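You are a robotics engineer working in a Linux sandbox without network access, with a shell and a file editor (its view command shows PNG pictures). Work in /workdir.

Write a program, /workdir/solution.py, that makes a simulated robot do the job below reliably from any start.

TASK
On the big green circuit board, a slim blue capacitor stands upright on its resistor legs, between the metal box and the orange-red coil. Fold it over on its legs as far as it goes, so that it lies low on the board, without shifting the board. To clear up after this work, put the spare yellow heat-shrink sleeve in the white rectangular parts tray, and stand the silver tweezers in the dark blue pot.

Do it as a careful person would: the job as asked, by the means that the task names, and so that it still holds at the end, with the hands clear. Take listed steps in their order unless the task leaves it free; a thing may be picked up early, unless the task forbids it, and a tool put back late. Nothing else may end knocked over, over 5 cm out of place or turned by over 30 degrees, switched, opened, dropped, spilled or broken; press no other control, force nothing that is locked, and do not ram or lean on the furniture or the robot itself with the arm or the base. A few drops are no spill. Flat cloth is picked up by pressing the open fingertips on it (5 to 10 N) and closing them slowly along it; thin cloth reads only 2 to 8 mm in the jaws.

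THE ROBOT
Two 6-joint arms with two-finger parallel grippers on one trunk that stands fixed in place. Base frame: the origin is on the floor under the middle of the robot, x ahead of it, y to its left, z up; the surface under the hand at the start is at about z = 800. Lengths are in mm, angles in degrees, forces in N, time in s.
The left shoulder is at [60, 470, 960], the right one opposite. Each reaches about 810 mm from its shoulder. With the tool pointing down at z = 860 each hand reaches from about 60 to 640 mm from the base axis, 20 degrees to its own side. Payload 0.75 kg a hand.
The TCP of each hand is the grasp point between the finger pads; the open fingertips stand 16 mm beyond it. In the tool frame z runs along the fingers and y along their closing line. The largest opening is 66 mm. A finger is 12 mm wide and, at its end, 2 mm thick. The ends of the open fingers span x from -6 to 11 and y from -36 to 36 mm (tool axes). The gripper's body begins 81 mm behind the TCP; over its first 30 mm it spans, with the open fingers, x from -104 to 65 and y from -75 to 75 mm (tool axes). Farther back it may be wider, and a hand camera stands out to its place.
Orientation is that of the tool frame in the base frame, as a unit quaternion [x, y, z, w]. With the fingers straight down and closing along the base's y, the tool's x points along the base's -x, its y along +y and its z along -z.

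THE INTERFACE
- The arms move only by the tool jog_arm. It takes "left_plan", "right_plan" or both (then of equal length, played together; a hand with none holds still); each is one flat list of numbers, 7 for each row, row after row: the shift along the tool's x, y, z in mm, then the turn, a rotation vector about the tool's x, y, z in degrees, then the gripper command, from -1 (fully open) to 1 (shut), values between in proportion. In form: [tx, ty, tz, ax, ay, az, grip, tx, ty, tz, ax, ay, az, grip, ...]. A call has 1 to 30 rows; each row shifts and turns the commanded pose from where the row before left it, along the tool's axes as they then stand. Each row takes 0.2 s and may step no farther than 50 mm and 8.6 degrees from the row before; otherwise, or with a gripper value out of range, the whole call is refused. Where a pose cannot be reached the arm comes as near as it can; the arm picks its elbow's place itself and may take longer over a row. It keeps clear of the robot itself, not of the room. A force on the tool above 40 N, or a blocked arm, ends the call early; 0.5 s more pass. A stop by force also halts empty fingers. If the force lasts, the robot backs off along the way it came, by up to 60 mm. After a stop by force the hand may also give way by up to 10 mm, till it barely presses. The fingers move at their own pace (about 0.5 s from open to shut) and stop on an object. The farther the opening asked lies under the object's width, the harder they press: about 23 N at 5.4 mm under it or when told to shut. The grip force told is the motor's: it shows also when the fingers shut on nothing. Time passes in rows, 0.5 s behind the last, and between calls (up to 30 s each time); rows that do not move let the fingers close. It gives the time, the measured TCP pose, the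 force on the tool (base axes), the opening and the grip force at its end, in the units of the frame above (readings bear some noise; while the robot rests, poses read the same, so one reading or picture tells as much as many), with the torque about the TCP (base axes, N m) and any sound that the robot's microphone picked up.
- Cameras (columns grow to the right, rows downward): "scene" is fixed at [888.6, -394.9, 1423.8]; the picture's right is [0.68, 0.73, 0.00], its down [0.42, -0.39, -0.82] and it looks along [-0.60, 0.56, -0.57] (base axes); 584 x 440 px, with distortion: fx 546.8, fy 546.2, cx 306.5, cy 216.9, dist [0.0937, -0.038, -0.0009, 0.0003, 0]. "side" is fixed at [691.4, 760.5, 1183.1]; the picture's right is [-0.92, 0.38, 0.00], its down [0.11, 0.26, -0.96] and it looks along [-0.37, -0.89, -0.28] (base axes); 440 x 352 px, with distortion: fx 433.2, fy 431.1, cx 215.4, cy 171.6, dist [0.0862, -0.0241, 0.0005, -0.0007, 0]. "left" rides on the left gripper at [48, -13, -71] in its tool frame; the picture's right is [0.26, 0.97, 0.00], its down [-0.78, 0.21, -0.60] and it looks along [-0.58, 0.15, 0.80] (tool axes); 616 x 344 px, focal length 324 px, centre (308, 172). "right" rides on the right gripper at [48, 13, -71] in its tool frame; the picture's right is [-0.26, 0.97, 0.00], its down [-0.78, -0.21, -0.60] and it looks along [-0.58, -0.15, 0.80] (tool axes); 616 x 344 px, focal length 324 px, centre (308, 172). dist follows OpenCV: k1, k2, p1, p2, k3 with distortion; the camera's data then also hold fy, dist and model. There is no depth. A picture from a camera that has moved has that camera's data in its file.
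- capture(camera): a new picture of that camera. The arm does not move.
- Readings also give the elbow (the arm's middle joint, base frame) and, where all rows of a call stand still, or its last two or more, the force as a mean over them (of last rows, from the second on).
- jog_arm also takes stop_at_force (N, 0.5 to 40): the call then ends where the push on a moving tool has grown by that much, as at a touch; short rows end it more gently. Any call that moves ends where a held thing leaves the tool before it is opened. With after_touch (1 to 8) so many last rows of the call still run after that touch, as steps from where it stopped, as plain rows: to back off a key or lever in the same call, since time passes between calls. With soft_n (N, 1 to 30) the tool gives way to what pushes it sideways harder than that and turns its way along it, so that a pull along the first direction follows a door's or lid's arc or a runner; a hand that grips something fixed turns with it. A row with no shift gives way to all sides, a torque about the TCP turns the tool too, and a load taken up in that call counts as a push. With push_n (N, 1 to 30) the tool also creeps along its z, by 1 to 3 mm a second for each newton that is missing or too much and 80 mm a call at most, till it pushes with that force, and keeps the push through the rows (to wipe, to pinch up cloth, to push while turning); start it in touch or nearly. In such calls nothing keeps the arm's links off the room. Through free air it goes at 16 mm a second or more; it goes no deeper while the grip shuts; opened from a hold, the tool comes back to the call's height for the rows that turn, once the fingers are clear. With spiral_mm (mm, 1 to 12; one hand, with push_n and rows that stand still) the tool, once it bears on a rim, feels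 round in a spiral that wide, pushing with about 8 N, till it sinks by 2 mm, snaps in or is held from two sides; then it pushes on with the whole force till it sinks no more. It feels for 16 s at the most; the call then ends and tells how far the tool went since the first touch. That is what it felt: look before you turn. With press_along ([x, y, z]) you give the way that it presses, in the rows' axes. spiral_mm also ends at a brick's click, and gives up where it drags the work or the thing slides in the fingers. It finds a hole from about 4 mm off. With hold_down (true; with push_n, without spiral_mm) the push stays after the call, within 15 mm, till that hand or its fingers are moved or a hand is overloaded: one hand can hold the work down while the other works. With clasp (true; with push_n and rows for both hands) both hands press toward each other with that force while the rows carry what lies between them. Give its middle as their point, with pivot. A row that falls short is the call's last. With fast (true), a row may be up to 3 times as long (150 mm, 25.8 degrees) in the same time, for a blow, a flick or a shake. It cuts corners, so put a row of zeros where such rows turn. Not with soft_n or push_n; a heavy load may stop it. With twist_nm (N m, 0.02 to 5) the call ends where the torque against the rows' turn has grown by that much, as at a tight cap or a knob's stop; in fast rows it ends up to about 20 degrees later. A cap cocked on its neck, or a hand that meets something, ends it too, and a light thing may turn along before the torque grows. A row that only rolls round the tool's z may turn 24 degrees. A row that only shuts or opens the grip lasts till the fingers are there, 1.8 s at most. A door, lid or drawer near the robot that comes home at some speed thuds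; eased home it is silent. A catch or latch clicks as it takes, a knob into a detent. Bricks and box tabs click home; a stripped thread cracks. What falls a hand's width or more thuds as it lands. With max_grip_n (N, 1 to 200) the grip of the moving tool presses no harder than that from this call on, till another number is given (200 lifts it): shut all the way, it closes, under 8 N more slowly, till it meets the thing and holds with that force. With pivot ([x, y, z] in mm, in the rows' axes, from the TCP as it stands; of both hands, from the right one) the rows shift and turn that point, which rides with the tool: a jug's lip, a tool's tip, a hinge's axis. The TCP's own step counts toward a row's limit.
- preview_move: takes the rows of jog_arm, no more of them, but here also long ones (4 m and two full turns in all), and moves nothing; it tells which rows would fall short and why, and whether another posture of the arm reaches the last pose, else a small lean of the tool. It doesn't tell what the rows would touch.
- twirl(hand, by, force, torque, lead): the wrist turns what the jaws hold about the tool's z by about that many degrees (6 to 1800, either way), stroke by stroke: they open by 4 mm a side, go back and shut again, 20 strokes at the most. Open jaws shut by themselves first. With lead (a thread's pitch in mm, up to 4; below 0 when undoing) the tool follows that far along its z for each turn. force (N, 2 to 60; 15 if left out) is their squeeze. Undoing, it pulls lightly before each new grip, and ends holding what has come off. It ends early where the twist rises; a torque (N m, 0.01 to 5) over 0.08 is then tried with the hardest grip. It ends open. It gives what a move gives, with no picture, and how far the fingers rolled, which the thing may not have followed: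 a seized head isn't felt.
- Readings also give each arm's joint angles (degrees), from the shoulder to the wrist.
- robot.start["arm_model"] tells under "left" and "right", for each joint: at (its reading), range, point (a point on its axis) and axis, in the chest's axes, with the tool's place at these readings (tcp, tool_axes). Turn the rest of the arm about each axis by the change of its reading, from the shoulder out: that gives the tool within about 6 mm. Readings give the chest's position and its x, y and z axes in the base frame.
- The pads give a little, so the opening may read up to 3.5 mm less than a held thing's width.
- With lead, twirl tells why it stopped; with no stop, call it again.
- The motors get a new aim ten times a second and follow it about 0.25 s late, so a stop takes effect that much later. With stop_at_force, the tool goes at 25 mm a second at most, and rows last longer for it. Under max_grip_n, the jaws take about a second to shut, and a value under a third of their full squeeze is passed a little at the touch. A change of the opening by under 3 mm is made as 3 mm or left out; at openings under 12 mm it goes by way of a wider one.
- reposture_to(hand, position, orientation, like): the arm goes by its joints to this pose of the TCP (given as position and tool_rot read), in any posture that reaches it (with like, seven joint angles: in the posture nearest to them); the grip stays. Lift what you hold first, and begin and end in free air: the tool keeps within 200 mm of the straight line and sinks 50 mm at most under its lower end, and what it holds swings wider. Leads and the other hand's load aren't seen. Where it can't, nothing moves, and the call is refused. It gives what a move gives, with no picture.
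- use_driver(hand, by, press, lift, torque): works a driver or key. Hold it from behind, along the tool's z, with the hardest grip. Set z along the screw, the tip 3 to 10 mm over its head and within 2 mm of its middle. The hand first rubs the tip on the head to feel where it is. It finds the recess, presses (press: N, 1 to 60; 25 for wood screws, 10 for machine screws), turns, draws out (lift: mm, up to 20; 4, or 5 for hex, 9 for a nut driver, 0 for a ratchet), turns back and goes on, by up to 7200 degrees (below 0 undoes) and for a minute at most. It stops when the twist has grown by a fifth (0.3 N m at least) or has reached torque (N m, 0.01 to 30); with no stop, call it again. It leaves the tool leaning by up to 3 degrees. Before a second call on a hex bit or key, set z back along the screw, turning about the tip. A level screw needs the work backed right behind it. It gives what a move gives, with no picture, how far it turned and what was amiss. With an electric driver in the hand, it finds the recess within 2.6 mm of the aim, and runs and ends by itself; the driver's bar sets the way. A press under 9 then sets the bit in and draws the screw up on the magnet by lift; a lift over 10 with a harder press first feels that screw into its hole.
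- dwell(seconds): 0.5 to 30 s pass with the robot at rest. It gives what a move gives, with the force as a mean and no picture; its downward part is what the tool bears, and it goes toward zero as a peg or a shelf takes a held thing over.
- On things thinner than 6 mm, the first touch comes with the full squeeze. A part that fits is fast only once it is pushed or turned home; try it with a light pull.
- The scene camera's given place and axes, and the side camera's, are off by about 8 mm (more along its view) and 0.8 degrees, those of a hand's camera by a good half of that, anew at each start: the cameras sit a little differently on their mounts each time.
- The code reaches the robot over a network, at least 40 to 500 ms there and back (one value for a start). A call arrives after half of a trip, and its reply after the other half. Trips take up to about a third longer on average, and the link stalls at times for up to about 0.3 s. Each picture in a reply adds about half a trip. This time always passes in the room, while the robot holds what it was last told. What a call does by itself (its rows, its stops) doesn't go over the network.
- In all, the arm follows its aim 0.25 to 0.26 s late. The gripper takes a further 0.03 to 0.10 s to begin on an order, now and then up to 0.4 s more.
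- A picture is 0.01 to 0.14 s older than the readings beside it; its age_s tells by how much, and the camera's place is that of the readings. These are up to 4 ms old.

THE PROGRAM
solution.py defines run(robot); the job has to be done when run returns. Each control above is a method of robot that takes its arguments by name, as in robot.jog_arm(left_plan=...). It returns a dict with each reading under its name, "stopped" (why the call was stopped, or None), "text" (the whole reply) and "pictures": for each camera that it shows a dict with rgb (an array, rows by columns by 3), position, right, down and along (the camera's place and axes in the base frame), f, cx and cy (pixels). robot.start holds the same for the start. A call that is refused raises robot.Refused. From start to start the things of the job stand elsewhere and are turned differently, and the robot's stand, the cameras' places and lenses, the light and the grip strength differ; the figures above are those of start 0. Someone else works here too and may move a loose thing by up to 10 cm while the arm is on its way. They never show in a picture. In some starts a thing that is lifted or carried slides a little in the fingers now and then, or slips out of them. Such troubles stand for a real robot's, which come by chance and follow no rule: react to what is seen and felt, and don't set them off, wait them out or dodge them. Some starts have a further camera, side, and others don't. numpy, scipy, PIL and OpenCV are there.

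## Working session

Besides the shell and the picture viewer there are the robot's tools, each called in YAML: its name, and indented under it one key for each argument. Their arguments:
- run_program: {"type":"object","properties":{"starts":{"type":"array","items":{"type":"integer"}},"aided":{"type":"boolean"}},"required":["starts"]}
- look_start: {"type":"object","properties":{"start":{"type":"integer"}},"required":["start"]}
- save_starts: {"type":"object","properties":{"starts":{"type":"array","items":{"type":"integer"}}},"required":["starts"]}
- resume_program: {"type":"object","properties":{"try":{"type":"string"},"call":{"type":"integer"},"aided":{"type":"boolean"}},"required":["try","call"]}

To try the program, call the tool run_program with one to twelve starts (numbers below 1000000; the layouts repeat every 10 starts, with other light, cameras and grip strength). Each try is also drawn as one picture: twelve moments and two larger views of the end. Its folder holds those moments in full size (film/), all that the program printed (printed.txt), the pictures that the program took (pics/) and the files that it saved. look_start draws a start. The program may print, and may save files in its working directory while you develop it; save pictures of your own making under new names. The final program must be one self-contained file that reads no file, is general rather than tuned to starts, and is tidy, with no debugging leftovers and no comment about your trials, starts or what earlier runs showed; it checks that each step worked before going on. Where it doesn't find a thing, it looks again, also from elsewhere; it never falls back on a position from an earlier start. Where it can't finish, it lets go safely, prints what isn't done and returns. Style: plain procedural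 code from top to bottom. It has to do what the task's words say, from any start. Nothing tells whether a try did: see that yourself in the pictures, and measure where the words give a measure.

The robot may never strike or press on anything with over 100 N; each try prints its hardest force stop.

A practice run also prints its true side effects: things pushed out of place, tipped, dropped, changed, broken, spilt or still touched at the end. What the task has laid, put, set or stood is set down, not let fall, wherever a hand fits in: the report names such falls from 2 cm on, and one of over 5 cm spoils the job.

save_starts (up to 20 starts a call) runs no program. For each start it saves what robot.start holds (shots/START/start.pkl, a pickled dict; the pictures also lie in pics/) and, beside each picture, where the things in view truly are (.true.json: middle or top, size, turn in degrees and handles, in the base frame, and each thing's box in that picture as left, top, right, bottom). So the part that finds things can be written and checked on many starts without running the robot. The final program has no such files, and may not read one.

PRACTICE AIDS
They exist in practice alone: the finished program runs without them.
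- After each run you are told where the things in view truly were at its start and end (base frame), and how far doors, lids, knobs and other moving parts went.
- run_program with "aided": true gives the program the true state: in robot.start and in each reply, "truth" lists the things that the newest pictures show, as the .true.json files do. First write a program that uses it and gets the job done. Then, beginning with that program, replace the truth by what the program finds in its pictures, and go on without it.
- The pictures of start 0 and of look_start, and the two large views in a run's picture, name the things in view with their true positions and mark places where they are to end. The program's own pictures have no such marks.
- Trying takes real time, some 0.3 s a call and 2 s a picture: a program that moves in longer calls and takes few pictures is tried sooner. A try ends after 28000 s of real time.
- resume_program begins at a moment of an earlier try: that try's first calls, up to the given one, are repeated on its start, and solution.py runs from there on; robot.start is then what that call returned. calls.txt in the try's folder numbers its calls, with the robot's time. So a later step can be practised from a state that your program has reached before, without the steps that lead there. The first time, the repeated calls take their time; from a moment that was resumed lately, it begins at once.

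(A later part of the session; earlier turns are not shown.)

```bash
cd /workdir && cat build.sh && wc -l src/* && cat src/a_core.py
```

```text
cat src/a_core.py src/b_see.py src/c_fold.py src/d_tidy.py src/e_main.py > solution.py
[ "$1" = final ] || cat src/dev.py >> solution.py
python -m pyflakes solution.py 2>/dev/null; python -c "import solution"
  461 src/a_core.py
  275 src/b_see.py
  246 src/c_fold.py
   62 src/c_fold_pinch.py.txt
   88 src/c_fold_push.py.txt
  271 src/d_tidy.py
   65 src/dev.py
   40 src/e_main.py
   28 src/exp1.py
 1536 total
"""Fold the capacitor over, put the sleeve in the tray and stand the tweezers in the pot.

Lengths are in mm and angles in degrees. A pose is a 4 x 4 matrix in the base frame;
the pose of a hand is that of the middle of its fingertips, with the tool's axes.
"""
from itertools import combinations, product
from types import SimpleNamespace

import cv2
import numpy as np
from scipy import ndimage
from scipy.optimize import least_squares
from scipy.spatial.transform import Rotation

UP = np.array([0.0, 0.0, 1.0])
BENCH_Z = 800.0
BOARD_HEIGHT = 5.5                      # of its upper face over the bench
JOINTS = [0, 1, 3, 4, 5, 6]             # the readings hold a third joint that never moves
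STIFFNESS = np.array([0.75, 4.6, 5.5, 0.18, 0.65, 0.18])        # of the joints, N m a degree
TIP = np.array([2.5, 0.0, 16.5])        # middle of the fingertips, seen from the TCP
TIP_HALF_WIDTH = 5.0
HAND_LENGTH = 216.0                     # from the wrist to the fingertips
FULL_OPENING = 66.0
WELL_BENT = 50.0                        # at a straighter elbow, friction reads as a large force on the tool
EASY_STRETCH = 572.0                    # from the shoulder to the wrist with the elbow just well bent
CLEAR_HEIGHT = 140.0                    # of the fingertips over the bench, to pass over all that stands there


class Unfinished(Exception):
    """A step cannot be completed."""


# ---------------------------------------------------------------- geometry

def unit(vector):
    return vector / np.linalg.norm(vector, axis=-1, keepdims=True)


def level(vector):
    return np.asarray(vector, float) * [1.0, 1.0, 0.0]


def turn(rotation_vector):
    return cv2.Rodrigues(np.radians(np.asarray(rotation_vector, float)))[0]


def turn_of(matrix):
    return Rotation.from_matrix(matrix).as_rotvec(degrees=True)


def make_pose(place, axes=np.eye(3)):
    pose = np.eye(4)
    pose[:3, :3], pose[:3, 3] = axes, place
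    return pose


def shifted(pose, shift):
    return make_pose(pose[:3, 3] + shift, pose[:3, :3])


def hand_axes(ahead, lean_to=UP, lean=0.0):
    """Fingers down and the camera looking `ahead`, then the fingertips swung toward `lean_to`."""
    ahead = unit(level(ahead))
    upright = np.column_stack([-ahead, np.cross(UP, ahead), -UP])
    if lean == 0:
        return upright
    return turn(lean * np.cross(unit(level(lean_to)), UP)) @ upright


# ---------------------------------------------------------------- the arms

def make_arm(robot, side):
    start = robot.start
    model = start["arm_model"][side]
    chest = make_pose(start["chest position"], np.array(start["chest axes"]).T)
    tool = Rotation.from_matrix(np.array(model["tool_axes"]).T).as_matrix()
    arm = SimpleNamespace(
        robot=robot, side=side, chest=chest,
        axes=unit(np.array(model["axis"])[JOINTS]), points=np.array(model["point"])[JOINTS],
        home=np.array(model["at"])[JOINTS], limits=np.array(model["range"])[JOINTS],
        home_pose=make_pose(model["tcp"], tool) @ make_pose(TIP),
        offsets=np.zeros(6), extra_lag=np.zeros((3, 6)), grip=-1.0, fingers=None, calibrated=False, surveys=0)
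    arm.shoulder = (chest @ np.append(arm.points[1], 1.0))[:3]
    take_readings(arm, start, anew=True)
    arm.given_mount = np.linalg.inv(forward(arm, arm.home)[0]) @ given_camera_pose(start["pictures"][side])
    arm.mount = arm.given_mount
    arm.first_view = make_view(start["pictures"][side], arm)
    return arm


def forward(arm, joints):
    """The hand's pose at these joint angles, and its Jacobian (per degree)."""
    pose, axes, points = arm.chest, [], []
    for axis, point, angle in zip(arm.axes, arm.points, joints - arm.home):
        axes.append(pose[:3, :3] @ axis)
        points.append(pose[:3, :3] @ point + pose[:3, 3])
        swing = turn(axis * angle)
        pose = pose @ make_pose(point - swing @ point, swing)
    pose = pose @ arm.home_pose
    speeds = np.radians(np.cross(axes, pose[:3, 3] - np.array(points)))
    return pose, np.hstack([speeds, axes]).T


def inverse(arm, pose, joints, damping=1e-3):
    """The joint angles for a pose, near the given ones, and by how much they miss it."""
    joints = np.array(joints, float)
    for _ in range(40):
        reached, jacobian = forward(arm, joints)
        miss = np.append(pose[:3, 3] - reached[:3, 3], turn_of(pose[:3, :3] @ reached[:3, :3].T))
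        step = np.linalg.solve(jacobian.T @ jacobian + damping * np.eye(6), jacobian.T @ miss)
        joints += step / max(1.0, np.abs(step).max() / 20)
        if np.abs(step).max() < 1e-3:
            break
    return joints, np.linalg.norm(miss)


def joints_for(arm, pose, near=None):
    """Joint readings that truly bring the hand to the pose with room to spare, or None."""
    if near is None:
        out = unit(level(pose[:3, 3] - arm.shoulder))
        over = make_pose(arm.shoulder + 400 * out, hand_axes(out))
        near = inverse(arm, over, arm.home)[0] - arm.offsets
    joints, miss = inverse(arm, pose, near + arm.offsets)
    if np.cos(np.radians(joints[3] - near[3] / 3)) < 0:
        joints, miss = inverse(arm, pose, joints * [1, 1, 1, 1, -1, 1] + [0, 0, 0, 180, 0, 180])
    joints = (joints - arm.offsets + 180) % 360 - 180
    inside = np.all((joints > arm.limits[:, 0] + 4) & (joints < arm.limits[:, 1] - 4))
    return joints if miss < 0.3 and inside and 22 < joints[2] < 156 else None


def take_readings(arm, reply, anew=False):
    """Note where the arm is. At the start and after a stop, the command also begins `anew` from there."""
    axes = Rotation.from_quat(reply[arm.side + "_tool_rot"]).as_matrix()
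    pose = make_pose(reply[arm.side + "_position"], axes) @ make_pose(TIP)
    arm.joints = inverse(arm, pose, np.array(reply[arm.side + "_joint angles"])[JOINTS], damping=0.3)[0]
    arm.opening = reply[arm.side + "_opening"]
    if anew:
        arm.command, arm.way = pose, np.zeros(6, int)
        arm.lag, arm.lead = np.zeros((2, 6))


def hand_pose(arm):
    return forward(arm, arm.joints + arm.offsets)[0]


def play(arm, poses, rests=0, **options):
    """Send the commanded pose through these poses, one a row. False if the arm was stopped."""
    rows = []
    for pose in poses:
        step = make_pose(TIP) @ np.linalg.inv(arm.command) @ pose @ make_pose(-TIP)
        shift, swing = step[:3, 3], turn_of(step[:3, :3])
        count = int(max(np.linalg.norm(shift) / 48, np.linalg.norm(swing) / 8.4)) + 1
        rows += [[*(shift @ turn(swing * done / count) / count), *(swing / count), arm.grip] for done in range(count)]
        arm.command = pose
    rows += [[0.0] * 6 + [arm.grip]] * rests
    for first in range(0, len(rows), 30):
        plan = [float(number) for row in rows[first:first + 30] for number in row]
        reply = arm.robot.jog_arm(**{arm.side + "_plan": plan}, **options)
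        stopped = bool(reply["stopped"]) or "out of reach" in reply["text"]
        for each in (arm, arm.other):
            take_readings(each, reply, anew=stopped)
        if stopped:
            return False
    return True


def usual_lag(arm, joints, way):
    """How far a command has to lead each joint for it to move that way against its friction."""
    reach = np.linalg.norm(level(forward(arm, joints)[0][:3, 3] - arm.shoulder))
    lag = way * [0.15, 0.4, 0.5, 0.2, 0.25, 0.3]
    if way[1] < 0:
        lag[1] = -np.interp(reach, [200, 460, 640], [0.7, 1.5, 2.4])
    return lag + arm.extra_lag[way, range(6)]


def move_joints(arm, waypoints, pace=25.0, rests=1, push=None):
    """Go through joint waypoints at `pace` mm a row, with the command leading by each joint's lag.

    With `push`, a force (N) for all waypoints or one for each, the hand bears down on something and
    the command leads by as much more as gives that force. After a free move the lag is measured anew.
    """
    poses, joints = [], arm.joints
    for goal, force in zip(waypoints, np.broadcast_to(0.0 if push is None else push, (len(waypoints), 3))):
        lead = np.degrees(force @ forward(arm, goal + arm.offsets)[1][:3]) / 1000 / STIFFNESS
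        way = np.where(np.abs(goal - joints) > 0.06, np.sign(goal - joints), arm.way).astype(int)
        if push is not None:
            way[1:3] = 1
        if np.any(way != arm.way):
            arm.lag = np.where(way == arm.way, arm.lag, usual_lag(arm, goal, way))
            arm.way = way
            poses.append(forward(arm, joints + arm.lag + arm.lead)[0])
        first, last = joints + arm.lag + arm.lead, goal + arm.lag + lead
        speeds = np.array([forward(arm, at)[1] @ (last - first) for at in np.linspace(first, last, 3)])
        distance, swing = (np.linalg.norm(part, axis=1).max() for part in (speeds[:, :3], speeds[:, 3:]))
        count = int(max(distance / pace, swing / 7, np.abs(last - first).max() / 9)) + 1
        poses += [forward(arm, at)[0] for at in np.linspace(first, last, count + 1)[1:]]
        joints, arm.lead = goal, lead
    if not play(arm, poses, rests):
        return False
    if push is None:
        usual = usual_lag(arm, joints, arm.way)
        arm.lag = np.clip(arm.lag + joints - arm.joints, usual - 1.0, usual + 1.0)
        arm.extra_lag[arm.way, range(6)] += 0.3 * (arm.lag - usual)
        arm.extra_lag = arm.extra_lag.clip(-1.0, 1.0)
    return True


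def move(arm, poses, push=None, **options):
    """Move the hand through true poses. False if it was stopped on the way.

    In free air a nearly straight arm lifts both its links and then lowers both, as that reads the least force.
    """
    waypoints = [arm.joints]
    for pose in poses:
        last = waypoints[-1]
        goal = joints_for(arm, pose, last)
        if goal is None:
            goal = joints_for(arm, pose)
        if goal is None:
            raise Unfinished("the %s hand cannot reach %s" % (arm.side, np.round(pose[:3, 3])))
        heights = [forward(arm, joints)[0][2, 3] for joints in np.linspace(last, goal, 7)]
        if min(heights) < min(heights[0], heights[-1]) - 45:
            raise Unfinished("the %s hand would swing too low on its way" % arm.side)
        shoulder, elbow = (goal - last)[1:3]
        if push is None and shoulder * elbow < -2.0 and min(last[2], goal[2]) < WELL_BENT - 5:
            bent = last + (goal - last) * np.clip((WELL_BENT - last[2]) / elbow, 0.0, 1.0)
            first, second = (last, bent) if elbow > 0 else (bent, goal)
            lifted = (first + second) / 2
            lifted[1:3] = np.minimum(first, second)[1:3] - 0.5
            waypoints += [lifted, bent] if elbow > 0 else [bent, lifted]
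        waypoints.append(goal)
    return move_joints(arm, waypoints[1:], push=push, **options)


def press(arm, force, rests=2):
    """Push with this force (N) on what the hand touches."""
    return move_joints(arm, [arm.joints], pace=8, rests=rests, push=force)


def distance_to(arm, pose):
    return np.linalg.norm(hand_pose(arm)[:3, 3] - pose[:3, 3])


def settle(arm, pose, tolerance):
    """Correct the hand's place in free air, if it is farther than this from the pose."""
    for _ in range(3):
        if distance_to(arm, pose) > tolerance:
            move(arm, [pose], pace=8, rests=3)


def stretch(arm, pose):
    """How far the wrist is from the shoulder."""
    return np.linalg.norm(pose[:3, 3] - HAND_LENGTH * pose[:3, 2] - arm.shoulder)


def raised(arm, pose, height):
    """The pose at no less than this height over the bench, drawn in so that the elbow stays bent."""
    pose = shifted(pose, max(0.0, BENCH_Z + height - pose[2, 3]) * UP)
    return shifted(pose, max(0.0, stretch(arm, pose) - EASY_STRETCH) * unit(level(arm.shoulder - pose[:3, 3])))


def travel(arm, pose, height=CLEAR_HEIGHT, rests=3):
    """Go up to a height, across, and down to the pose; once more if the arm is stopped on the way."""
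    return any(move(arm, [raised(arm, hand_pose(arm), height), raised(arm, pose, height), pose], pace=30, rests=rests)
               for _ in range(2))


def clearance(pose, opening, points):
    """How far the nearest of the points is from the fingers, rail, camera and motor of a hand."""
    x, y, z = ((points - pose[:3, 3]) @ pose[:3, :3]).T
    taper = 0.36 * np.clip(-z, 0.0, 60.0)
    parts = [(np.abs(x) - TIP_HALF_WIDTH - taper, np.abs(y) - opening / 2 - 2 - taper, z),
             (np.abs(x) - 35, np.abs(y) - 75, z + 97),
             (np.abs(x - 48) - 14, np.abs(y) - 27, z + 78),
             (np.abs(x + 68) - 39, np.abs(y) - 27, z + 100)]
    return np.max(parts, axis=1).min()


def set_opening(arm, opening, rests=3, **options):
    arm.grip = 1.0 - 2.0 * min(opening / FULL_OPENING, 1.0)
    play(arm, [], rests, **options)


def park(arm):
    """Take the hand up and to its own side, out of the other arm's way."""
    ahead = np.array([1.0, 0.0, 0.0])
    pose = make_pose(arm.shoulder + 260 * ahead + 80 * UP, hand_axes(ahead))
    if distance_to(arm, pose) > 40 and not travel(arm, pose, 170, rests=0):
        raise Unfinished("the %s arm is blocked" % arm.side)


# ---------------------------------------------------------------- pictures

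def given_camera_pose(picture):
    axes = np.column_stack([picture["right"], picture["down"], picture["along"]])
    return make_pose(picture["position"], Rotation.from_matrix(axes).as_matrix())


def make_view(picture, arm=None):
    """A picture with its lens and pose; that of a hand's camera also holds the arm's joints."""
    lens = np.array([[picture["f"], 0, picture["cx"] - 0.5],
                     [0, picture.get("fy", picture["f"]), picture["cy"] - 0.5], [0, 0, 1]])
    rgb = np.ascontiguousarray(picture["rgb"], np.uint8)
    if "dist" in picture:
        rgb = cv2.undistort(rgb, lens, np.array(picture["dist"], float))
    view = SimpleNamespace(rgb=rgb, lens=lens, pose=given_camera_pose(picture), arm=arm, hidden=~rgb.any(axis=2))
    if arm:
        view.joints = inverse(arm, view.pose @ np.linalg.inv(arm.given_mount), arm.joints)[0]
        view.pose = forward(arm, view.joints + arm.offsets)[0] @ arm.mount
        view.hidden = np.zeros(rgb.shape[:2], bool) if arm.fingers is None else arm.fingers
    return view


def look(arm):
    return make_view(arm.robot.capture(camera=arm.side)["pictures"][arm.side], arm)


def fixed_view(robot, name):
    return make_view(robot.capture(camera=name)["pictures"][name])


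def fixed_views(robot):
    return [fixed_view(robot, name) for name in ("scene", "side") if name in robot.start["pictures"]]


def project(view, points):
    seen = (np.asarray(points) - view.pose[:3, 3]) @ view.pose[:3, :3] @ view.lens.T
    return seen[..., :2] / np.maximum(seen[..., 2:], 1e-6)


def camera_rays(view, pixels):
    pixels = np.asarray(pixels, float)
    return unit(np.concatenate([pixels, np.ones_like(pixels[..., :1])], -1) @ np.linalg.inv(view.lens).T)


def on_plane(view, pixels, z):
    rays = camera_rays(view, pixels) @ view.pose[:3, :3].T
    return view.pose[:3, 3] + rays * (z - view.pose[2, 3]) / np.minimum(rays[..., 2:], -1e-3)


def viewpoint(arm, target, distance, bearing, height):
    """The most upright hand pose from which the camera looks at the target, not much under this height."""
    out = level(target - arm.shoulder)
    for farther, lean in product((1.0, 1.15, 1.3), range(0, 40, 5)):
        axes = hand_axes(turn(bearing * UP) @ out, out, lean)
        pose = make_pose(target - axes @ (arm.mount[:3, 3] + farther * distance * arm.mount[:3, 2]), axes)
        joints = joints_for(arm, pose) if pose[2, 3] > BENCH_Z + height - 15 else None
        if joints is not None and joints[2] > WELL_BENT:
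            return pose
    return None


def look_around(arm, target, stations, height=CLEAR_HEIGHT):
    """Views of the target from those of the (distance, bearing) stations that can be reached."""
    views = []
    for distance, bearing in stations:
        pose = viewpoint(arm, target, distance, bearing, height)
        if pose is not None and travel(arm, pose, height, rests=4):
            views.append(look(arm))
    return views


# ---------------------------------------------------------------- calibration

def find_fingers(views):
    """Masks of the two open fingers: what stays dark while the hand moves."""
    brightest = np.max([view.rgb.max(axis=2) for view in views], axis=0)
    dark = ndimage.binary_opening(brightest < 0.55 * np.percentile(brightest, 75), iterations=1)
    labels, count = ndimage.label(dark)
    largest = 1 + np.argsort(np.bincount(labels.ravel())[1:])[-2:]
    if count < 2:
        raise Unfinished("the fingers do not show in the hand's pictures")
    return sorted((labels == label for label in largest), key=lambda mask: np.nonzero(mask)[1].mean())


def fingertip_misses(view, mount, outlines):
    """How far each finger's outline reaches past its projected tip, in a fan of directions (px)."""
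    camera = SimpleNamespace(pose=mount, lens=view.lens)
    misses = []
    for y, outline in zip((-FULL_OPENING / 2, FULL_OPENING / 2), outlines):
        corners = project(camera, [[TIP_HALF_WIDTH, y, 0], [-TIP_HALF_WIDTH, y, 0]])
        pointing = corners.mean(axis=0) - project(camera, [0, 1.2 * y, -30])
        angles = np.arctan2(pointing[1], pointing[0]) + np.radians(np.linspace(-45, 45, 7))
        fan = np.array([np.cos(angles), np.sin(angles)])
        misses.append((outline @ fan).max(axis=0) + 0.5 - (corners @ fan).max(axis=0))
    return np.concatenate(misses)


def match_features(views, hidden):
    """For each pair of views, the camera rays to the details that both show."""
    sift = cv2.SIFT_create(1500, contrastThreshold=0.02)
    mask = cv2.resize(np.uint8(~hidden), None, fx=2, fy=2, interpolation=cv2.INTER_NEAREST)
    for view in views:
        if not hasattr(view, "details"):
            grey = cv2.cvtColor(view.rgb, cv2.COLOR_RGB2GRAY)
            keys, looks = sift.detectAndCompute(cv2.resize(grey, None, fx=2, fy=2, interpolation=cv2.INTER_CUBIC), mask)
            pixels = np.array([key.pt for key in keys]).reshape(-1, 2) / 2 - 0.375
            view.details = camera_rays(view, pixels), looks
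    pairs = []
    for (i, a), (j, b) in combinations(enumerate(views), 2):
        if min(len(a.details[0]), len(b.details[0])) < 20:
            continue
        found = cv2.BFMatcher().knnMatch(a.details[1], b.details[1], k=2)
        found = [best for best, second in found if best.distance < 0.78 * second.distance]
        found = list({match.trainIdx: match for match in sorted(found, key=lambda match: -match.distance)}.values())
        if len(found) < 20:
            continue
        rays_a = a.details[0][[match.queryIdx for match in found]]
        rays_b = b.details[0][[match.trainIdx for match in found]]
        agree = cv2.findEssentialMat(rays_a[:, :2] / rays_a[:, 2:], rays_b[:, :2] / rays_b[:, 2:], np.eye(3),
                                     cv2.RANSAC, 0.999, 1.0 / a.lens[0, 0])[1]
        if agree is not None and np.count_nonzero(agree) >= 15:
            pairs.append((i, j, rays_a[agree.ravel() > 0], rays_b[agree.ravel() > 0]))
    return pairs


def calibrate(arm, views):
    """Fit the joints' offsets and the camera's mount to views of the board.

    Rays to the same detail have to meet, near the bench, and the fingertips have to show where they are.
    """
    fingers = find_fingers(views)
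    arm.fingers = ndimage.binary_dilation(ndimage.binary_fill_holes(fingers[0] | fingers[1]), iterations=4)
    for view in views:
        view.hidden = arm.fingers
    outlines = [np.argwhere(mask & ~ndimage.binary_erosion(mask))[:, ::-1] for mask in fingers]
    pairs = match_features(views, arm.fingers)
    if len(pairs) < 4:
        raise Unfinished("too few details to calibrate the %s arm on" % arm.side)
    spread = np.array([1, 1, 1.5, 3, 3, 3, 5, 5, 5, 0.5, 0.5, 0.5])

    def meet(values):
        """By how many pixels each pair's rays miss each other, and the height of the low details."""
        arm.offsets = values[:6]
        arm.mount = make_pose(arm.given_mount[:3, 3] + values[6:9], turn(values[9:]) @ arm.given_mount[:3, :3])
        for view in views:
            view.pose = forward(arm, view.joints + arm.offsets)[0] @ arm.mount
        gaps, heights = [], []
        for i, j, rays_a, rays_b in pairs:
            a, b = rays_a @ views[i].pose[:3, :3].T, rays_b @ views[j].pose[:3, :3].T
            base, normal = views[j].pose[:3, 3] - views[i].pose[:3, 3], np.cross(a, b)
            off_a, off_b = np.cross(base, a), np.cross(base, b)
            gaps.append(views[0].lens[0, 0] * (normal @ base) / np.sqrt(np.sum(off_a ** 2 + off_b ** 2, axis=1)))
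            depth = np.sum(off_b * normal, axis=1) / np.sum(normal ** 2, axis=1)
            heights.append(views[i].pose[2, 3] + depth * a[:, 2])
        heights = np.sort(np.concatenate(heights))
        return gaps, heights[len(heights) // 10:len(heights) // 3].mean()

    def misses(values, blur):
        gaps, height = meet(values)
        gaps = [np.tanh(gap / blur) * blur * 10 / np.sqrt(len(gap) + 30) for gap in gaps]
        return np.concatenate(gaps + [values / spread, [(height - BENCH_Z - BOARD_HEIGHT) / 1.5],
                                      fingertip_misses(views[0], arm.mount, outlines)])

    values = np.zeros(12)
    for blur in (15, 4, 1):
        values = least_squares(misses, values, args=(blur,), x_scale=spread, max_nfev=20).x
    arm.calibrated = np.median(np.abs(np.concatenate(meet(values)[0]))) < 0.6 and np.all(np.abs(values) < 5 * spread)
    if not arm.calibrated:
        arm.offsets, arm.mount = np.zeros(6), arm.given_mount
        raise Unfinished("the %s arm's pictures do not agree with each other" % arm.side)
```

```bash
cd /workdir && cat src/d_tidy.py
```

```text
# ---------------------------------------------------------------- picking up and laying down

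GRASP_OPENING = 23.0
# Grasps as: how far along the thing from its middle, which way round, and the hand's lean toward its camera's view.
SLEEVE_GRASPS = list(product([0], [1, -1], range(-36, 37, 12)))
BLUNT_END_GRASPS = list(product([-39], [1], range(-36, 13, 12)))
ANY_TWEEZERS_GRASPS = list(product([-39, -10, 20], [1, -1], range(-36, 37, 12)))


def grasp_pose(arm, grasps, thing, obstacles):
    """The cost and pose of the best of these grasps across the thing's width, with the fingertips on the bench."""
    poses = []
    for (offset, way, lean), skew in product(grasps, (0, -10, 10)):
        place, ahead = level(thing.place + offset * thing.along) + BENCH_Z * UP, turn(skew * UP) @ thing.along * -way
        poses.append((1.5 * abs(lean) + 2 * abs(skew), make_pose(place, hand_axes(ahead, ahead, lean))))
    return best_pose(arm, poses, GRASP_OPENING, obstacles)


def moved_with(pose, thing, goal):
    """The hand's pose after it has shifted and turned a lying thing to the goal, at the same height."""
    swing = turn(np.degrees(np.arctan2(np.cross(thing.along, goal.along)[2], thing.along @ goal.along)) * UP)
    place = level(goal.place) + swing @ (pose[:3, 3] - level(thing.place))
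    return make_pose(place, swing @ pose[:3, :3])


def touch_down(arm, pose):
    """Lower the hand till it stops on what is under the pose."""
    for depth in (0, 4, 8, 12):
        height = hand_pose(arm)[2, 3]
        stopped = not move(arm, [shifted(pose, -depth * UP)], pace=5, rests=2, push=0 * UP)
        if stopped or (depth > 0 and height - hand_pose(arm)[2, 3] < 2.0):
            break


def is_holding(arm, kind):
    """Whether the thing is between the shut fingers. If not, it will be looked for under them."""
    if kind.thinnest < arm.opening < 14.0:
        return True
    arm.seen[kind.name] = level(hand_pose(arm)[:3, 3]) + BENCH_Z * UP
    return False


def let_go(arm):
    """Open the fingers just enough, lift them, and open them fully."""
    set_opening(arm, max(arm.opening + 8.0, 14.0))
    lift_off(arm)


def pick_up(arm, kind, thing, pose, obstacles):
    """Take a thing off the bench by this grasp, corrected by a last look. The grasp as it was made, or None."""
    over = make_pose(thing.place + kind.look_from * unit(level(pose[:3, 0])), pose[:3, :3])
    way_in = np.linspace(raised(arm, over, 45), raised(arm, pose, 45), 4)
    height = 45 if min(clearance(each, FULL_OPENING, obstacles) for each in way_in) > 15 else 100
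    if not travel(arm, raised(arm, over, height), rests=4):
        return None
    seen = kind.find(look(arm), thing.place)
    seen.along *= np.sign(seen.along @ thing.along)
    if seen.score < 0.8 * kind.least or np.linalg.norm(seen.place - thing.place) > 20 or seen.along @ thing.along < 0.96:
        return None
    pose = moved_with(pose, thing, seen)
    thing.place, thing.along = seen.place, seen.along
    set_opening(arm, GRASP_OPENING)
    if not travel(arm, shifted(pose, 12 * UP), height):
        return None
    settle(arm, shifted(pose, 12 * UP), 3.5)
    touch_down(arm, pose)
    set_opening(arm, kind.closed)
    grasp = hand_pose(arm)
    if is_holding(arm, kind):
        move(arm, [raised(arm, grasp, 30)], pace=10, rests=2)
    if is_holding(arm, kind):
        return grasp
    let_go(arm)
    return None


def lay_down(arm, kind, pose, height=CLEAR_HEIGHT):
    """Carry what is held at this height to the pose, and set it down there."""
    over = shifted(pose, 20 * UP)
    if travel(arm, over, height) and is_holding(arm, kind):
        settle(arm, over, 2.5)
        touch_down(arm, pose)
        arm.seen[kind.name] = pose[:3, 3]
        let_go(arm)


def put_back(arm, kind, grasp):
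    """If the thing is still held, lay it down where it was picked up."""
    if arm.grip > 0 and is_holding(arm, kind):
        lay_down(arm, kind, grasp)


# ---------------------------------------------------------------- the sleeve

def lay_in_tray(arm, grasp, sleeve, room, pot):
    """Carry the sleeve to the free place in the tray, low unless the pot is in the way, and set it down there."""
    out = np.cross(unit(level(room.place - arm.shoulder)), UP)
    place = level(room.place) + (BENCH_Z + TRAY_FLOOR + 2) * UP
    poses = []
    for way, lean in product((1, -1), (0, 12, 24, 36)):
        turned = moved_with(grasp, sleeve, SimpleNamespace(place=place, along=way * room.along))
        poses.append((1.5 * lean, make_pose(place, turn(lean * out) @ turned[:3, :3])))
    pose = best_pose(arm, poses, 14.0, pot_points(pot))[1]
    if pose is None:
        raise Unfinished("the %s hand cannot reach into the tray" % arm.side)
    past_pot = np.linalg.norm(level(np.linspace(grasp[:3, 3], place, 12) - pot.place), axis=1).min() < 130
    lay_down(arm, SLEEVE, pose, CLEAR_HEIGHT if past_pot else 30)


def put_sleeve_in_tray(arm):
    """True if the sleeve is seen to lie in the tray; otherwise make one try at putting it there."""
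    pot = SimpleNamespace(place=arm.seen[POT.name]) if POT.name in arm.seen else search(arm, POT)
    tray, sleeve = search(arm, TRAY), search(arm, SLEEVE)
    if in_box(sleeve.place, tray, -8):
        return True
    room, obstacles = find_room(tray.view, tray), np.vstack([pot_points(pot), tray_points(tray)])
    pose = grasp_pose(arm, SLEEVE_GRASPS, sleeve, obstacles)[1]
    if pose is None:
        raise Unfinished("the %s hand cannot get at the sleeve" % arm.side)
    grasp = pick_up(arm, SLEEVE, sleeve, pose, obstacles)
    if grasp is not None:
        try:
            lay_in_tray(arm, grasp, sleeve, room, pot)
        finally:
            put_back(arm, SLEEVE, grasp)
    return False


# ---------------------------------------------------------------- the tweezers

EASY, HARD = 55.0, 85.0                 # costs of taking the tweezers and standing them in the pot


def as_held(tweezers, grasp):
    """The tweezers' foot and the way they point, in the axes of the hand that grasps them."""
    foot = tweezers.place + TWEEZERS_LENGTH / 2 * tweezers.along - grasp[:3, 3]
    return foot @ grasp[:3, :3] * [1, 0, 1], tweezers.along @ grasp[:3, :3]


def holding_upright(foot, pointing, place, ahead, slant):
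    """The hand's pose that puts the foot of held tweezers at the place, their top slanting ahead."""
    axes = hand_axes(ahead, ahead, 90 - slant - np.degrees(np.arctan2(pointing[2], pointing[0])))
    return make_pose(place - axes @ foot, axes)


def over_pot(held, pot, ahead):
    return holding_upright(*held, pot.place + 28 * UP, ahead, 8)


def standing_pose(arm, tweezers, grasp, pot):
    """The cost and pose in which held tweezers all but stand on the pot's floor, about to lean on its far rim."""
    held, poses = as_held(tweezers, grasp), []
    for slant, bearing in product((12, 18, 24), range(-80, 81, 20)):
        ahead = turn(bearing * UP) @ unit(level(pot.place - arm.shoulder))
        aside = POT_RADIUS - 10 - (POT_HEIGHT - POT_FLOOR) * np.tan(np.radians(slant))
        pose = holding_upright(*held, level(pot.place) + aside * ahead + (BENCH_Z + POT_FLOOR + 2) * UP, ahead, slant)
        cramped = max(0.0, 215 - stretch(arm, over_pot(held, pot, ahead)))
        if cramped < 40:
            poses.append((slant - 12 + abs(bearing) / 10 + cramped / 2, pose))
    return best_pose(arm, poses, 16.0, pot_points(pot))


def blunt_end_grasp(arm, tweezers, pot, obstacles):
    """The cost and pose of the grasp with which this arm best takes the tweezers and stands them in the pot."""
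    grasps = [grasp_pose(arm, [grasp], tweezers, obstacles) for grasp in BLUNT_END_GRASPS]
    rated = [(cost + standing_pose(arm, tweezers, pose, pot)[0], pose) for cost, pose in grasps if cost < HARD]
    return min(rated, key=lambda pair: pair[0], default=(np.inf, None))


def handier_place(arm, tweezers, grasp, pot, obstacles):
    """The nearest place on bare bench to carry the tweezers to, from which a hand can easily stand them in the pot."""
    park(arm)
    view = fixed_view(arm.robot, "scene")
    bare = ndimage.median_filter(balanced(view).min(axis=2), 5) > 0.55
    for shift in sorted(grid(np.zeros(3), [120, 120], 40).reshape(-1, 3), key=np.linalg.norm):
        for angle in (0, 40, -40, 80, -80, 120, -120, 160, -160):
            goal = SimpleNamespace(place=tweezers.place + shift, along=turn(angle * UP) @ tweezers.along,
                                   length=TWEEZERS_LENGTH, width=10.0)
            under = goal.place + grid(np.zeros(3), [75, 20], 2.5) @ np.array([goal.along, np.cross(UP, goal.along), UP])
            if (np.multiply(*sample(view, bare, under)).mean() > 0.95 and not in_box(obstacles, goal, 25).any()
                    and best_pose(arm, [(0, moved_with(grasp, tweezers, goal))], GRASP_OPENING, obstacles)[0] < 25
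                    and any(blunt_end_grasp(each, goal, pot, obstacles)[0] < EASY for each in (arm, arm.other))):
                return goal
    return None


def lay_tweezers_handier(arm, tweezers, pot, obstacles):
    """Take the tweezers in any way, and lay them down where they can be taken by their blunt end."""
    pose = grasp_pose(arm, ANY_TWEEZERS_GRASPS, tweezers, obstacles)[1]
    goal = None if pose is None else handier_place(arm, tweezers, pose, pot, obstacles)
    if goal is None:
        raise Unfinished("the %s hand cannot get the tweezers to the pot" % arm.side)
    grasp = pick_up(arm, TWEEZERS, tweezers, pose, obstacles)
    if grasp is not None:
        try:
            lay_down(arm, TWEEZERS, moved_with(grasp, tweezers, goal))
        finally:
            put_back(arm, TWEEZERS, grasp)


def follow_pot(arm, pot):
    """True if the scene camera shows that the pot has been moved; its place is then moved by as much."""
    before, now = pot.from_afar, find_pot(fixed_view(arm.robot, "scene"), pot.place)
    if min(before.score, now.score) < POT.least or np.linalg.norm(now.place - before.place) < 8:
        return False
    pot.place, pot.from_afar = pot.place + now.place - before.place, now
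    arm.seen[POT.name] = pot.place
    return True


def stand_in_pot(arm, grasp, tweezers, pot):
    """Turn the held tweezers points down over the pot, lower them to its floor and let go."""
    held = as_held(tweezers, grasp)
    for _ in range(3):
        pose = standing_pose(arm, tweezers, grasp, pot)[1]
        if pose is None:
            raise Unfinished("the %s hand cannot reach into the pot" % arm.side)
        ahead = np.cross(pose[:3, 1], UP)
        over = over_pot(held, pot, ahead)
        before = raised(arm, make_pose(over[:3, 3], hand_axes(ahead, ahead, 30)), 0)
        way_in = [holding_upright(*held, pot.place - 20 * UP, ahead, 9), shifted(pose, 12 * UP - 5 * ahead)]
        arrived = (move(arm, [raised(arm, hand_pose(arm), 150), before], pace=30, rests=0)
                   and any(move(arm, [over], pace=30, rests=3) for _ in range(3)))
        if not is_holding(arm, TWEEZERS):
            return
        if not arrived or follow_pot(arm, pot):
            continue
        settle(arm, over, 4.0)
        if is_holding(arm, TWEEZERS) and move(arm, way_in, pace=12, rests=3) and is_holding(arm, TWEEZERS):
            move(arm, [pose], pace=4, rests=2)
            set_opening(arm, 26.0)
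            move(arm, [shifted(pose, 10 * UP - 20 * pose[:3, 2]), shifted(over, -25 * over[:3, 2])], pace=12, rests=0)
            set_opening(arm, FULL_OPENING)
        else:
            move(arm, [over], pace=12, rests=0)
        move(arm, [before], pace=30, rests=0)
        if not is_holding(arm, TWEEZERS):
            return


def tweezers_stand_in_pot(arm):
    """Look into the pot, from up to three sides."""
    pot = search(arm, POT)
    return shows_tweezers_in(pot.view, pot) or any(
        shows_tweezers_in(view, find_pot(view, pot.place))
        for bearing in (50, -50) for view in look_around(arm, pot.place, [(290, bearing)]))


def stand_tweezers_in_pot(arm):
    """Make one try at standing the tweezers in the pot. True if they are then seen to stand there."""
    pot = search(arm, POT)
    pot.from_afar = find_pot(fixed_view(arm.robot, "scene"), pot.place)
    obstacles = np.vstack([pot_points(pot), tray_points(search(arm, TRAY))])
    tweezers = search(arm, TWEEZERS)
    (cost, pose), (others_cost, _) = (blunt_end_grasp(each, tweezers, pot, obstacles) for each in (arm, arm.other))
    if min(cost, others_cost) > HARD:
        lay_tweezers_handier(arm, tweezers, pot, obstacles)
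        return False
    if cost > others_cost + 10:
        raise Unfinished("the %s hand is badly placed for the tweezers and the pot" % arm.side)
    grasp = pick_up(arm, TWEEZERS, tweezers, pose, obstacles)
    if grasp is None:
        return False
    try:
        stand_in_pot(arm, grasp, tweezers, pot)
    finally:
        put_back(arm, TWEEZERS, grasp)
    lift_off(arm)
    return tweezers_stand_in_pot(arm)
```

```bash
cd /workdir && cat src/b_see.py
```

```text
# ---------------------------------------------------------------- colours and shapes

def ramp(values, low, high):
    return np.clip((values - low) / (high - low), 0.0, 1.0)


def balanced(view):
    """The picture scaled so that the light bench top is white, of brightness 1."""
    palest = view.rgb.min(axis=2)
    low, high = np.percentile(palest, [85, 95])
    return np.float32(view.rgb / np.maximum(view.rgb[(palest >= low) & (palest <= high)].mean(axis=0), 1))


def colour_map(view, name):
    """How much each pixel has the named colour, from 0 to 1; "wire" is what is thin and bright."""
    if name == "wire":
        light = np.log(np.float32(view.rgb[..., 0]) + 30)
        return ramp(ndimage.gaussian_filter(light, 0.7) - ndimage.median_filter(light, 9), 0.0, 0.4)
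    rgb = 200 * balanced(view) if name in ("slate", "yellow") else np.float32(view.rgb)
    total = rgb.sum(axis=2)
    r, g, b = np.moveaxis(rgb, 2, 0) / (total + 20)
    if name == "green":
        return ramp(g - r, 0.12, 0.22) * ramp(g - b, 0.0, 0.06)
    if name == "red":
        return ramp(r - g, 0.13, 0.28)
    if name == "navy":
        return ramp(b - g, 0.04, 0.16) * ramp(g - r, 0.16, 0.08)
    if name == "slate":
        return ramp(b - r, 0.04, 0.1) * ramp(b - r, 0.45, 0.35) * ramp(b - g, 0.0, 0.04) * ramp(total, 420, 340)
    return ramp(g - b - np.abs(r - g), 0.03, 0.16)


def sample(view, image, points):
    """The image's values where the points lie in the view, and which of them can be seen there."""
    pixels = np.float32(project(view, points)).reshape(len(points), -1, 2).clip(-10, 2000)
    shown = cv2.remap(np.uint8(~view.hidden), pixels, None, cv2.INTER_NEAREST).reshape(points.shape[:-1]) > 0
    values = cv2.remap(np.float32(image), pixels, None, cv2.INTER_LINEAR, borderMode=cv2.BORDER_REPLICATE)
    return values.reshape(shown.shape + image.shape[2:]), shown


def vote(views, name, points):
    """How well the views that show each point agree that it has the named colour."""
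    values, shown = zip(*(sample(view, colour_map(view, name), points) for view in views))
    return np.sum(np.multiply(values, shown), axis=0) / (np.sum(shown, axis=0) + 0.5)


def grid(centre, reach, step):
    """Points all round the centre, as far as `reach` along each axis; a level sheet if two are given."""
    lines = [np.arange(-far, far + 1e-6, step) for far in reach] + [0.0] * (3 - len(reach))
    return centre + np.stack(np.meshgrid(*lines, indexing="ij"), axis=-1).squeeze()


def search_sheet(near, height):
    """Points at this height to search on, and their spacing: finely round a place, else all over the bench."""
    if near is None:
        return grid([420, 0, BENCH_Z + height], [300, 620], 2.0), 2.0
    return grid(level(near) + (BENCH_Z + height) * UP, [170, 170], 1.0), 1.0


def blobs(mask):
    """The connected parts of a mask, the largest first."""
    labels, count = ndimage.label(mask, np.ones((3, 3)))
    sizes = np.bincount(labels.ravel())
    return [labels == label for label in sorted(range(1, count + 1), key=lambda label: -sizes[label])[:25]]


def box_round(points):
    """Middle, direction, length and width of the smallest level box round the points."""
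    middle, sides, angle = cv2.minAreaRect(points[:, :2].astype(np.float32))
    along = turn((angle + 90 * (sides[1] > sides[0])) * UP)[:, 0]
    return SimpleNamespace(place=np.append(middle, points[:, 2].mean()), along=along,
                           length=max(sides), width=min(sides))


def in_box(points, box, margin=0.0):
    return ((np.abs((points - box.place) @ box.along) < box.length / 2 + margin)
            & (np.abs((points - box.place) @ np.cross(UP, box.along)) < box.width / 2 + margin))


def best_match(wanted, unwanted, points, step, shape, angles):
    """Place, direction and score of the best fit of a shape to two images laid on the points.

    The shape gives two masks over its own axes: where the first image counts for it, and the second against.
    """
    spots = grid(np.zeros(3), [84, 84], step)

    def fit(angle):
        inside, outside = shape(*np.moveaxis(spots @ turn(angle * UP), 2, 0)[:2])
        scores = (cv2.filter2D(np.float32(wanted), -1, np.float32(inside / inside.sum()))
                  - cv2.filter2D(np.float32(unwanted), -1, np.float32(outside / outside.sum())))
        return SimpleNamespace(place=points.reshape(-1, 3)[scores.argmax()], along=turn(angle * UP)[:, 0],
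                               score=scores.max(), angle=angle)

    best = max(map(fit, angles), key=lambda match: match.score)
    finer = best.angle + np.linspace(-0.5, 0.5, 7) * (angles[1] - angles[0])
    return max(map(fit, finer), key=lambda match: match.score)


# ---------------------------------------------------------------- finding the things

BODY_HEIGHT = 22.0                      # of the middle of the capacitor's body over the board
LEAD_ASIDE = 2.5                        # of its free lead from the body's middle, toward the metal box
FULL_FOLD = 68.0
SLEEVE_LENGTH, SLEEVE_RADIUS = 32.0, 3.5
TRAY_LENGTH, TRAY_WIDTH, TRAY_HEIGHT, TRAY_FLOOR = 110.0, 84.0, 14.0, 3.0
POT_RADIUS, POT_HEIGHT, POT_FLOOR = 40.0, 80.0, 6.0
TWEEZERS_LENGTH = 121.0


def find_board(views):
    """The box round the largest green patch on the bench, or None."""
    points = grid([550, 0, BENCH_Z + BOARD_HEIGHT], [450, 700], 2.0)
    green = ndimage.binary_opening(vote(views, "green", points) > 0.3, iterations=2)
    patches = blobs(ndimage.binary_closing(green, iterations=8))
    if patches and patches[0].sum() * 2.0 ** 2 > 3000:
        return box_round(points[patches[0]])
    return None


def find_capacitor(views, board):
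    """The middle of the navy body that stands above the board beside something red, or None."""
    reach = board.length / 2 + 20
    points = grid(board.place + BODY_HEIGHT * UP, [reach, reach, 6], 1.5)
    navy, red = (ndimage.gaussian_filter(vote(views, name, points), 1.0).mean(axis=2) for name in ("navy", "red"))
    points = points.mean(axis=2)
    score = navy * ndimage.maximum_filter(red, 17) * in_box(points, board)
    return points.reshape(-1, 3)[score.argmax()] if score.max() > 0.03 else None


def centre_capacitor(views, rough):
    """The middle of the upright body, from close views."""
    points = grid(rough, [12, 12, 20], 0.5)
    score = ndimage.gaussian_filter(vote(views, "navy", points) ** 2, [3, 3, 9], mode="constant")
    return points.reshape(-1, 3)[score.argmax()]


def on_arc(foot, ahead, angle, radius):
    """The point so far up the capacitor when it is folded by this angle."""
    return foot + radius * (np.cos(np.radians(angle)) * UP + np.sin(np.radians(angle)) * ahead)


def line_up(view, earlier, place):
    """Correct a view's pose so that the board round the place lies as in the nearest earlier view.

    Returns how far the board seemed shifted, or None if the pictures do not match.
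    """
    nearest = min(earlier, key=lambda other: np.linalg.norm(other.pose[:3, 3] - view.pose[:3, 3]))
    patch = sample(nearest, nearest.rgb, grid(place, [25, 25], 0.25))[0]
    fit = cv2.matchTemplate(sample(view, view.rgb, grid(place, [45, 45], 0.25))[0], patch, cv2.TM_CCOEFF_NORMED)
    if fit.max() < 0.45:
        return None
    shift = grid(np.zeros(3), [20, 20], 0.25).reshape(-1, 3)[fit.argmax()]
    view.pose = shifted(view.pose, -shift)
    return shift


def fold_angle(views, foot, ahead):
    """By how much the capacitor is folded, or None: roughly by its body, then finely by its free lead."""
    angles, side = np.arange(-10, 85, 0.5), np.cross(UP, ahead)
    ups = np.array([on_arc(0.0, ahead, angle, 1.0) for angle in angles])[:, None, None]
    body = foot + (BODY_HEIGHT + np.arange(-4, 5)[:, None]) * ups + np.arange(-2, 2.1, 0.5)[:, None, None] * side
    navy = ndimage.gaussian_filter((vote(views, "navy", body) ** 2).mean(axis=(1, 2)), 8)
    radii = np.arange(32, 50)[:, None]
    lead = foot + radii * ups + (np.arange(-1, 5.1, 0.25)[:, None, None] + 0.07 * (radii - 41)) * side
    wire = vote(views, "wire", lead).mean(axis=2).max(axis=1) * (navy > 0.6 * navy.max())
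    return angles[wire.argmax()] if navy.max() > 0.06 and wire.max() > 0.35 else None


def sleeve_shape(u, v):
    outside = np.maximum(np.abs(u) - SLEEVE_LENGTH / 2, np.abs(v) - SLEEVE_RADIUS)
    return ramp(outside, 2.0, 0.0), ramp(np.abs(outside - 6.0), 4.0, 3.0)


def find_sleeve(view, near=None):
    points, step = search_sheet(near, SLEEVE_RADIUS)
    yellow, shown = sample(view, colour_map(view, "yellow"), points)
    green = sample(view, colour_map(view, "green"), points)[0]
    return best_match(yellow * shown, yellow + green, points, step, sleeve_shape, np.arange(0, 180, 6))


def tray_shape(u, v):
    corner = 9.0
    u, v = np.abs(u) - TRAY_LENGTH / 2 + corner, np.abs(v) - TRAY_WIDTH / 2 + corner
    off_rim = np.abs(np.hypot(u.clip(0), v.clip(0)) + np.maximum(u, v).clip(None, 0) - corner + 1.7)
    return ramp(off_rim, 2.0, 0.5), ramp(np.abs(off_rim - 4.5), 2.0, 1.0)


def find_tray(view, near=None):
    """The best match of a pale, narrow rim."""
    points, step = search_sheet(near, TRAY_HEIGHT)
    light, shown = sample(view, np.log(balanced(view).min(axis=2) + 0.05), points)
    ridge = np.tanh((light - ndimage.gaussian_filter(light, 4 / step)) / 0.05) / 2
    ridge *= shown & (ndimage.minimum_filter(light, int(12 / step) | 1) > np.log(0.3))
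    tray = best_match(ridge, ridge, points, step, tray_shape, np.arange(0, 180, 4))
    tray.length, tray.width = TRAY_LENGTH, TRAY_WIDTH
    return tray


def pot_shape(u, v):
    """The ring outside is open on one side, where the pot's wall shows."""
    radius = np.hypot(u, v)
    return radius < POT_RADIUS, (radius > POT_RADIUS) & (radius < POT_RADIUS + 10) & (u > -15)


def find_pot(view, near=None):
    points, step = search_sheet(near, POT_HEIGHT)
    slate, shown = sample(view, colour_map(view, "slate"), points)
    slate = np.where(shown, slate, 0.4)
    return best_match(slate, slate, points, step, pot_shape, np.arange(0, 360, 30))


def line_shape(u, v):
    line = ramp(np.maximum(np.abs(u) - 11, np.abs(v)), 1.5, 0.5)
    return line, line


def shows_tweezers_in(view, pot):
    """Whether a thin straight thing shows in the pot's mouth."""
    points = grid(pot.place, [45, 45], 1.0)
    light = sample(view, np.log(view.rgb[..., 0] + 30.0), points)[0]
    marked = np.abs(ndimage.gaussian_filter(light, 0.8) - ndimage.median_filter(light, 15)).clip(0, 0.3)
    marked *= np.linalg.norm(points - pot.place, axis=2) < POT_RADIUS - 8
    return best_match(marked, 0 * marked, points, 1.0, line_shape, np.arange(0, 180, 8)).score > 0.16


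def tweezers_shape(u, v):
    """The points lie toward +u; the ground beyond the two ends weighs most."""
    half = TWEEZERS_LENGTH / 2
    half_width = np.interp(u, [-half, -30, 12, 35, half], [3.8, 3.9, 5.0, 3.5, 0.5])
    outside = np.maximum(np.abs(v) - half_width, np.abs(u) - half)
    ends = ramp(np.abs(np.abs(u) - half - 12), 7.0, 6.0) * ramp(np.abs(v), 5.0, 4.0)
    return ramp(outside, 2.0, 1.0), ramp(np.abs(outside - 6.5), 4.0, 3.0) + 10 * ends


def bluntness(view, place, along):
    """How abruptly the tweezers end on this side of their middle."""
    points = place + grid([TWEEZERS_LENGTH / 2, 0, 0], [10, 3], 0.5) @ np.array([along, np.cross(UP, along), UP])
    profile = np.median(np.log(sample(view, view.rgb, points)[0] + 20), axis=1)
    return np.linalg.norm(profile[6:] - profile[:-6], axis=1).max()


def find_tweezers(view, near=None):
    """The best match of a slim grey thing that stands out from light, plain ground."""
    points, step = search_sheet(near, 2.0)
    rgb, shown = sample(view, balanced(view), points)
    ground = cv2.medianBlur(np.uint8(np.clip(160 * rgb, 0, 255)), int(36 / step) | 1) / 160
    contrast = np.mean(np.log((rgb + 0.1) / (ground + 0.1)) ** 2, axis=2)
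    marked = np.tanh(ndimage.gaussian_filter(contrast, 1.0 / step) / 0.12 ** 2)
    shown &= ground.max(axis=2) > 0.55
    tray = find_tray(view, near)
    if tray.score > 0.3:
        shown &= ~in_box(on_plane(view, project(view, points), BENCH_Z + TRAY_HEIGHT / 2), tray, 6)
    grey = ramp(rgb.min(axis=2), 0.2, 0.4) * ramp(rgb.min(axis=2) / (rgb.max(axis=2) + 0.01), 0.4, 0.6)
    images = np.where(shown, marked * grey, 0.2), np.where(shown, marked, 0.2)
    match = best_match(*images, points, step, tweezers_shape, np.arange(0, 360, 4))
    if bluntness(view, match.place, match.along) > bluntness(view, match.place, -match.along):
        return best_match(*images, points, step, tweezers_shape, match.angle + np.array([178, 182]))
    return match


def room_shape(u, v):
    """The sleeve with a finger on each side of it."""
    footprint = ramp(np.hypot(u / 25, v / 16), 1.0, 0.6)
    return footprint, footprint


def find_room(view, tray):
    """The place and direction on the tray's floor where the least is in the sleeve's way."""
    points = grid(level(tray.place) + (BENCH_Z + TRAY_FLOOR + 2) * UP, [70, 70], 1.0)
    light, shown = sample(view, np.log(balanced(view).mean(axis=2) + 0.05), points)
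    parts = ramp(np.abs(ndimage.gaussian_filter(light, 0.7) - ndimage.gaussian_filter(light, 2.5)), 0.02, 0.05)
    taken = np.where(shown & in_box(points, tray, -5), parts * in_box(points, tray, -13), 1.0)
    return best_match(0 * taken, taken, points, 1.0, room_shape, np.arange(0, 180, 15))
```

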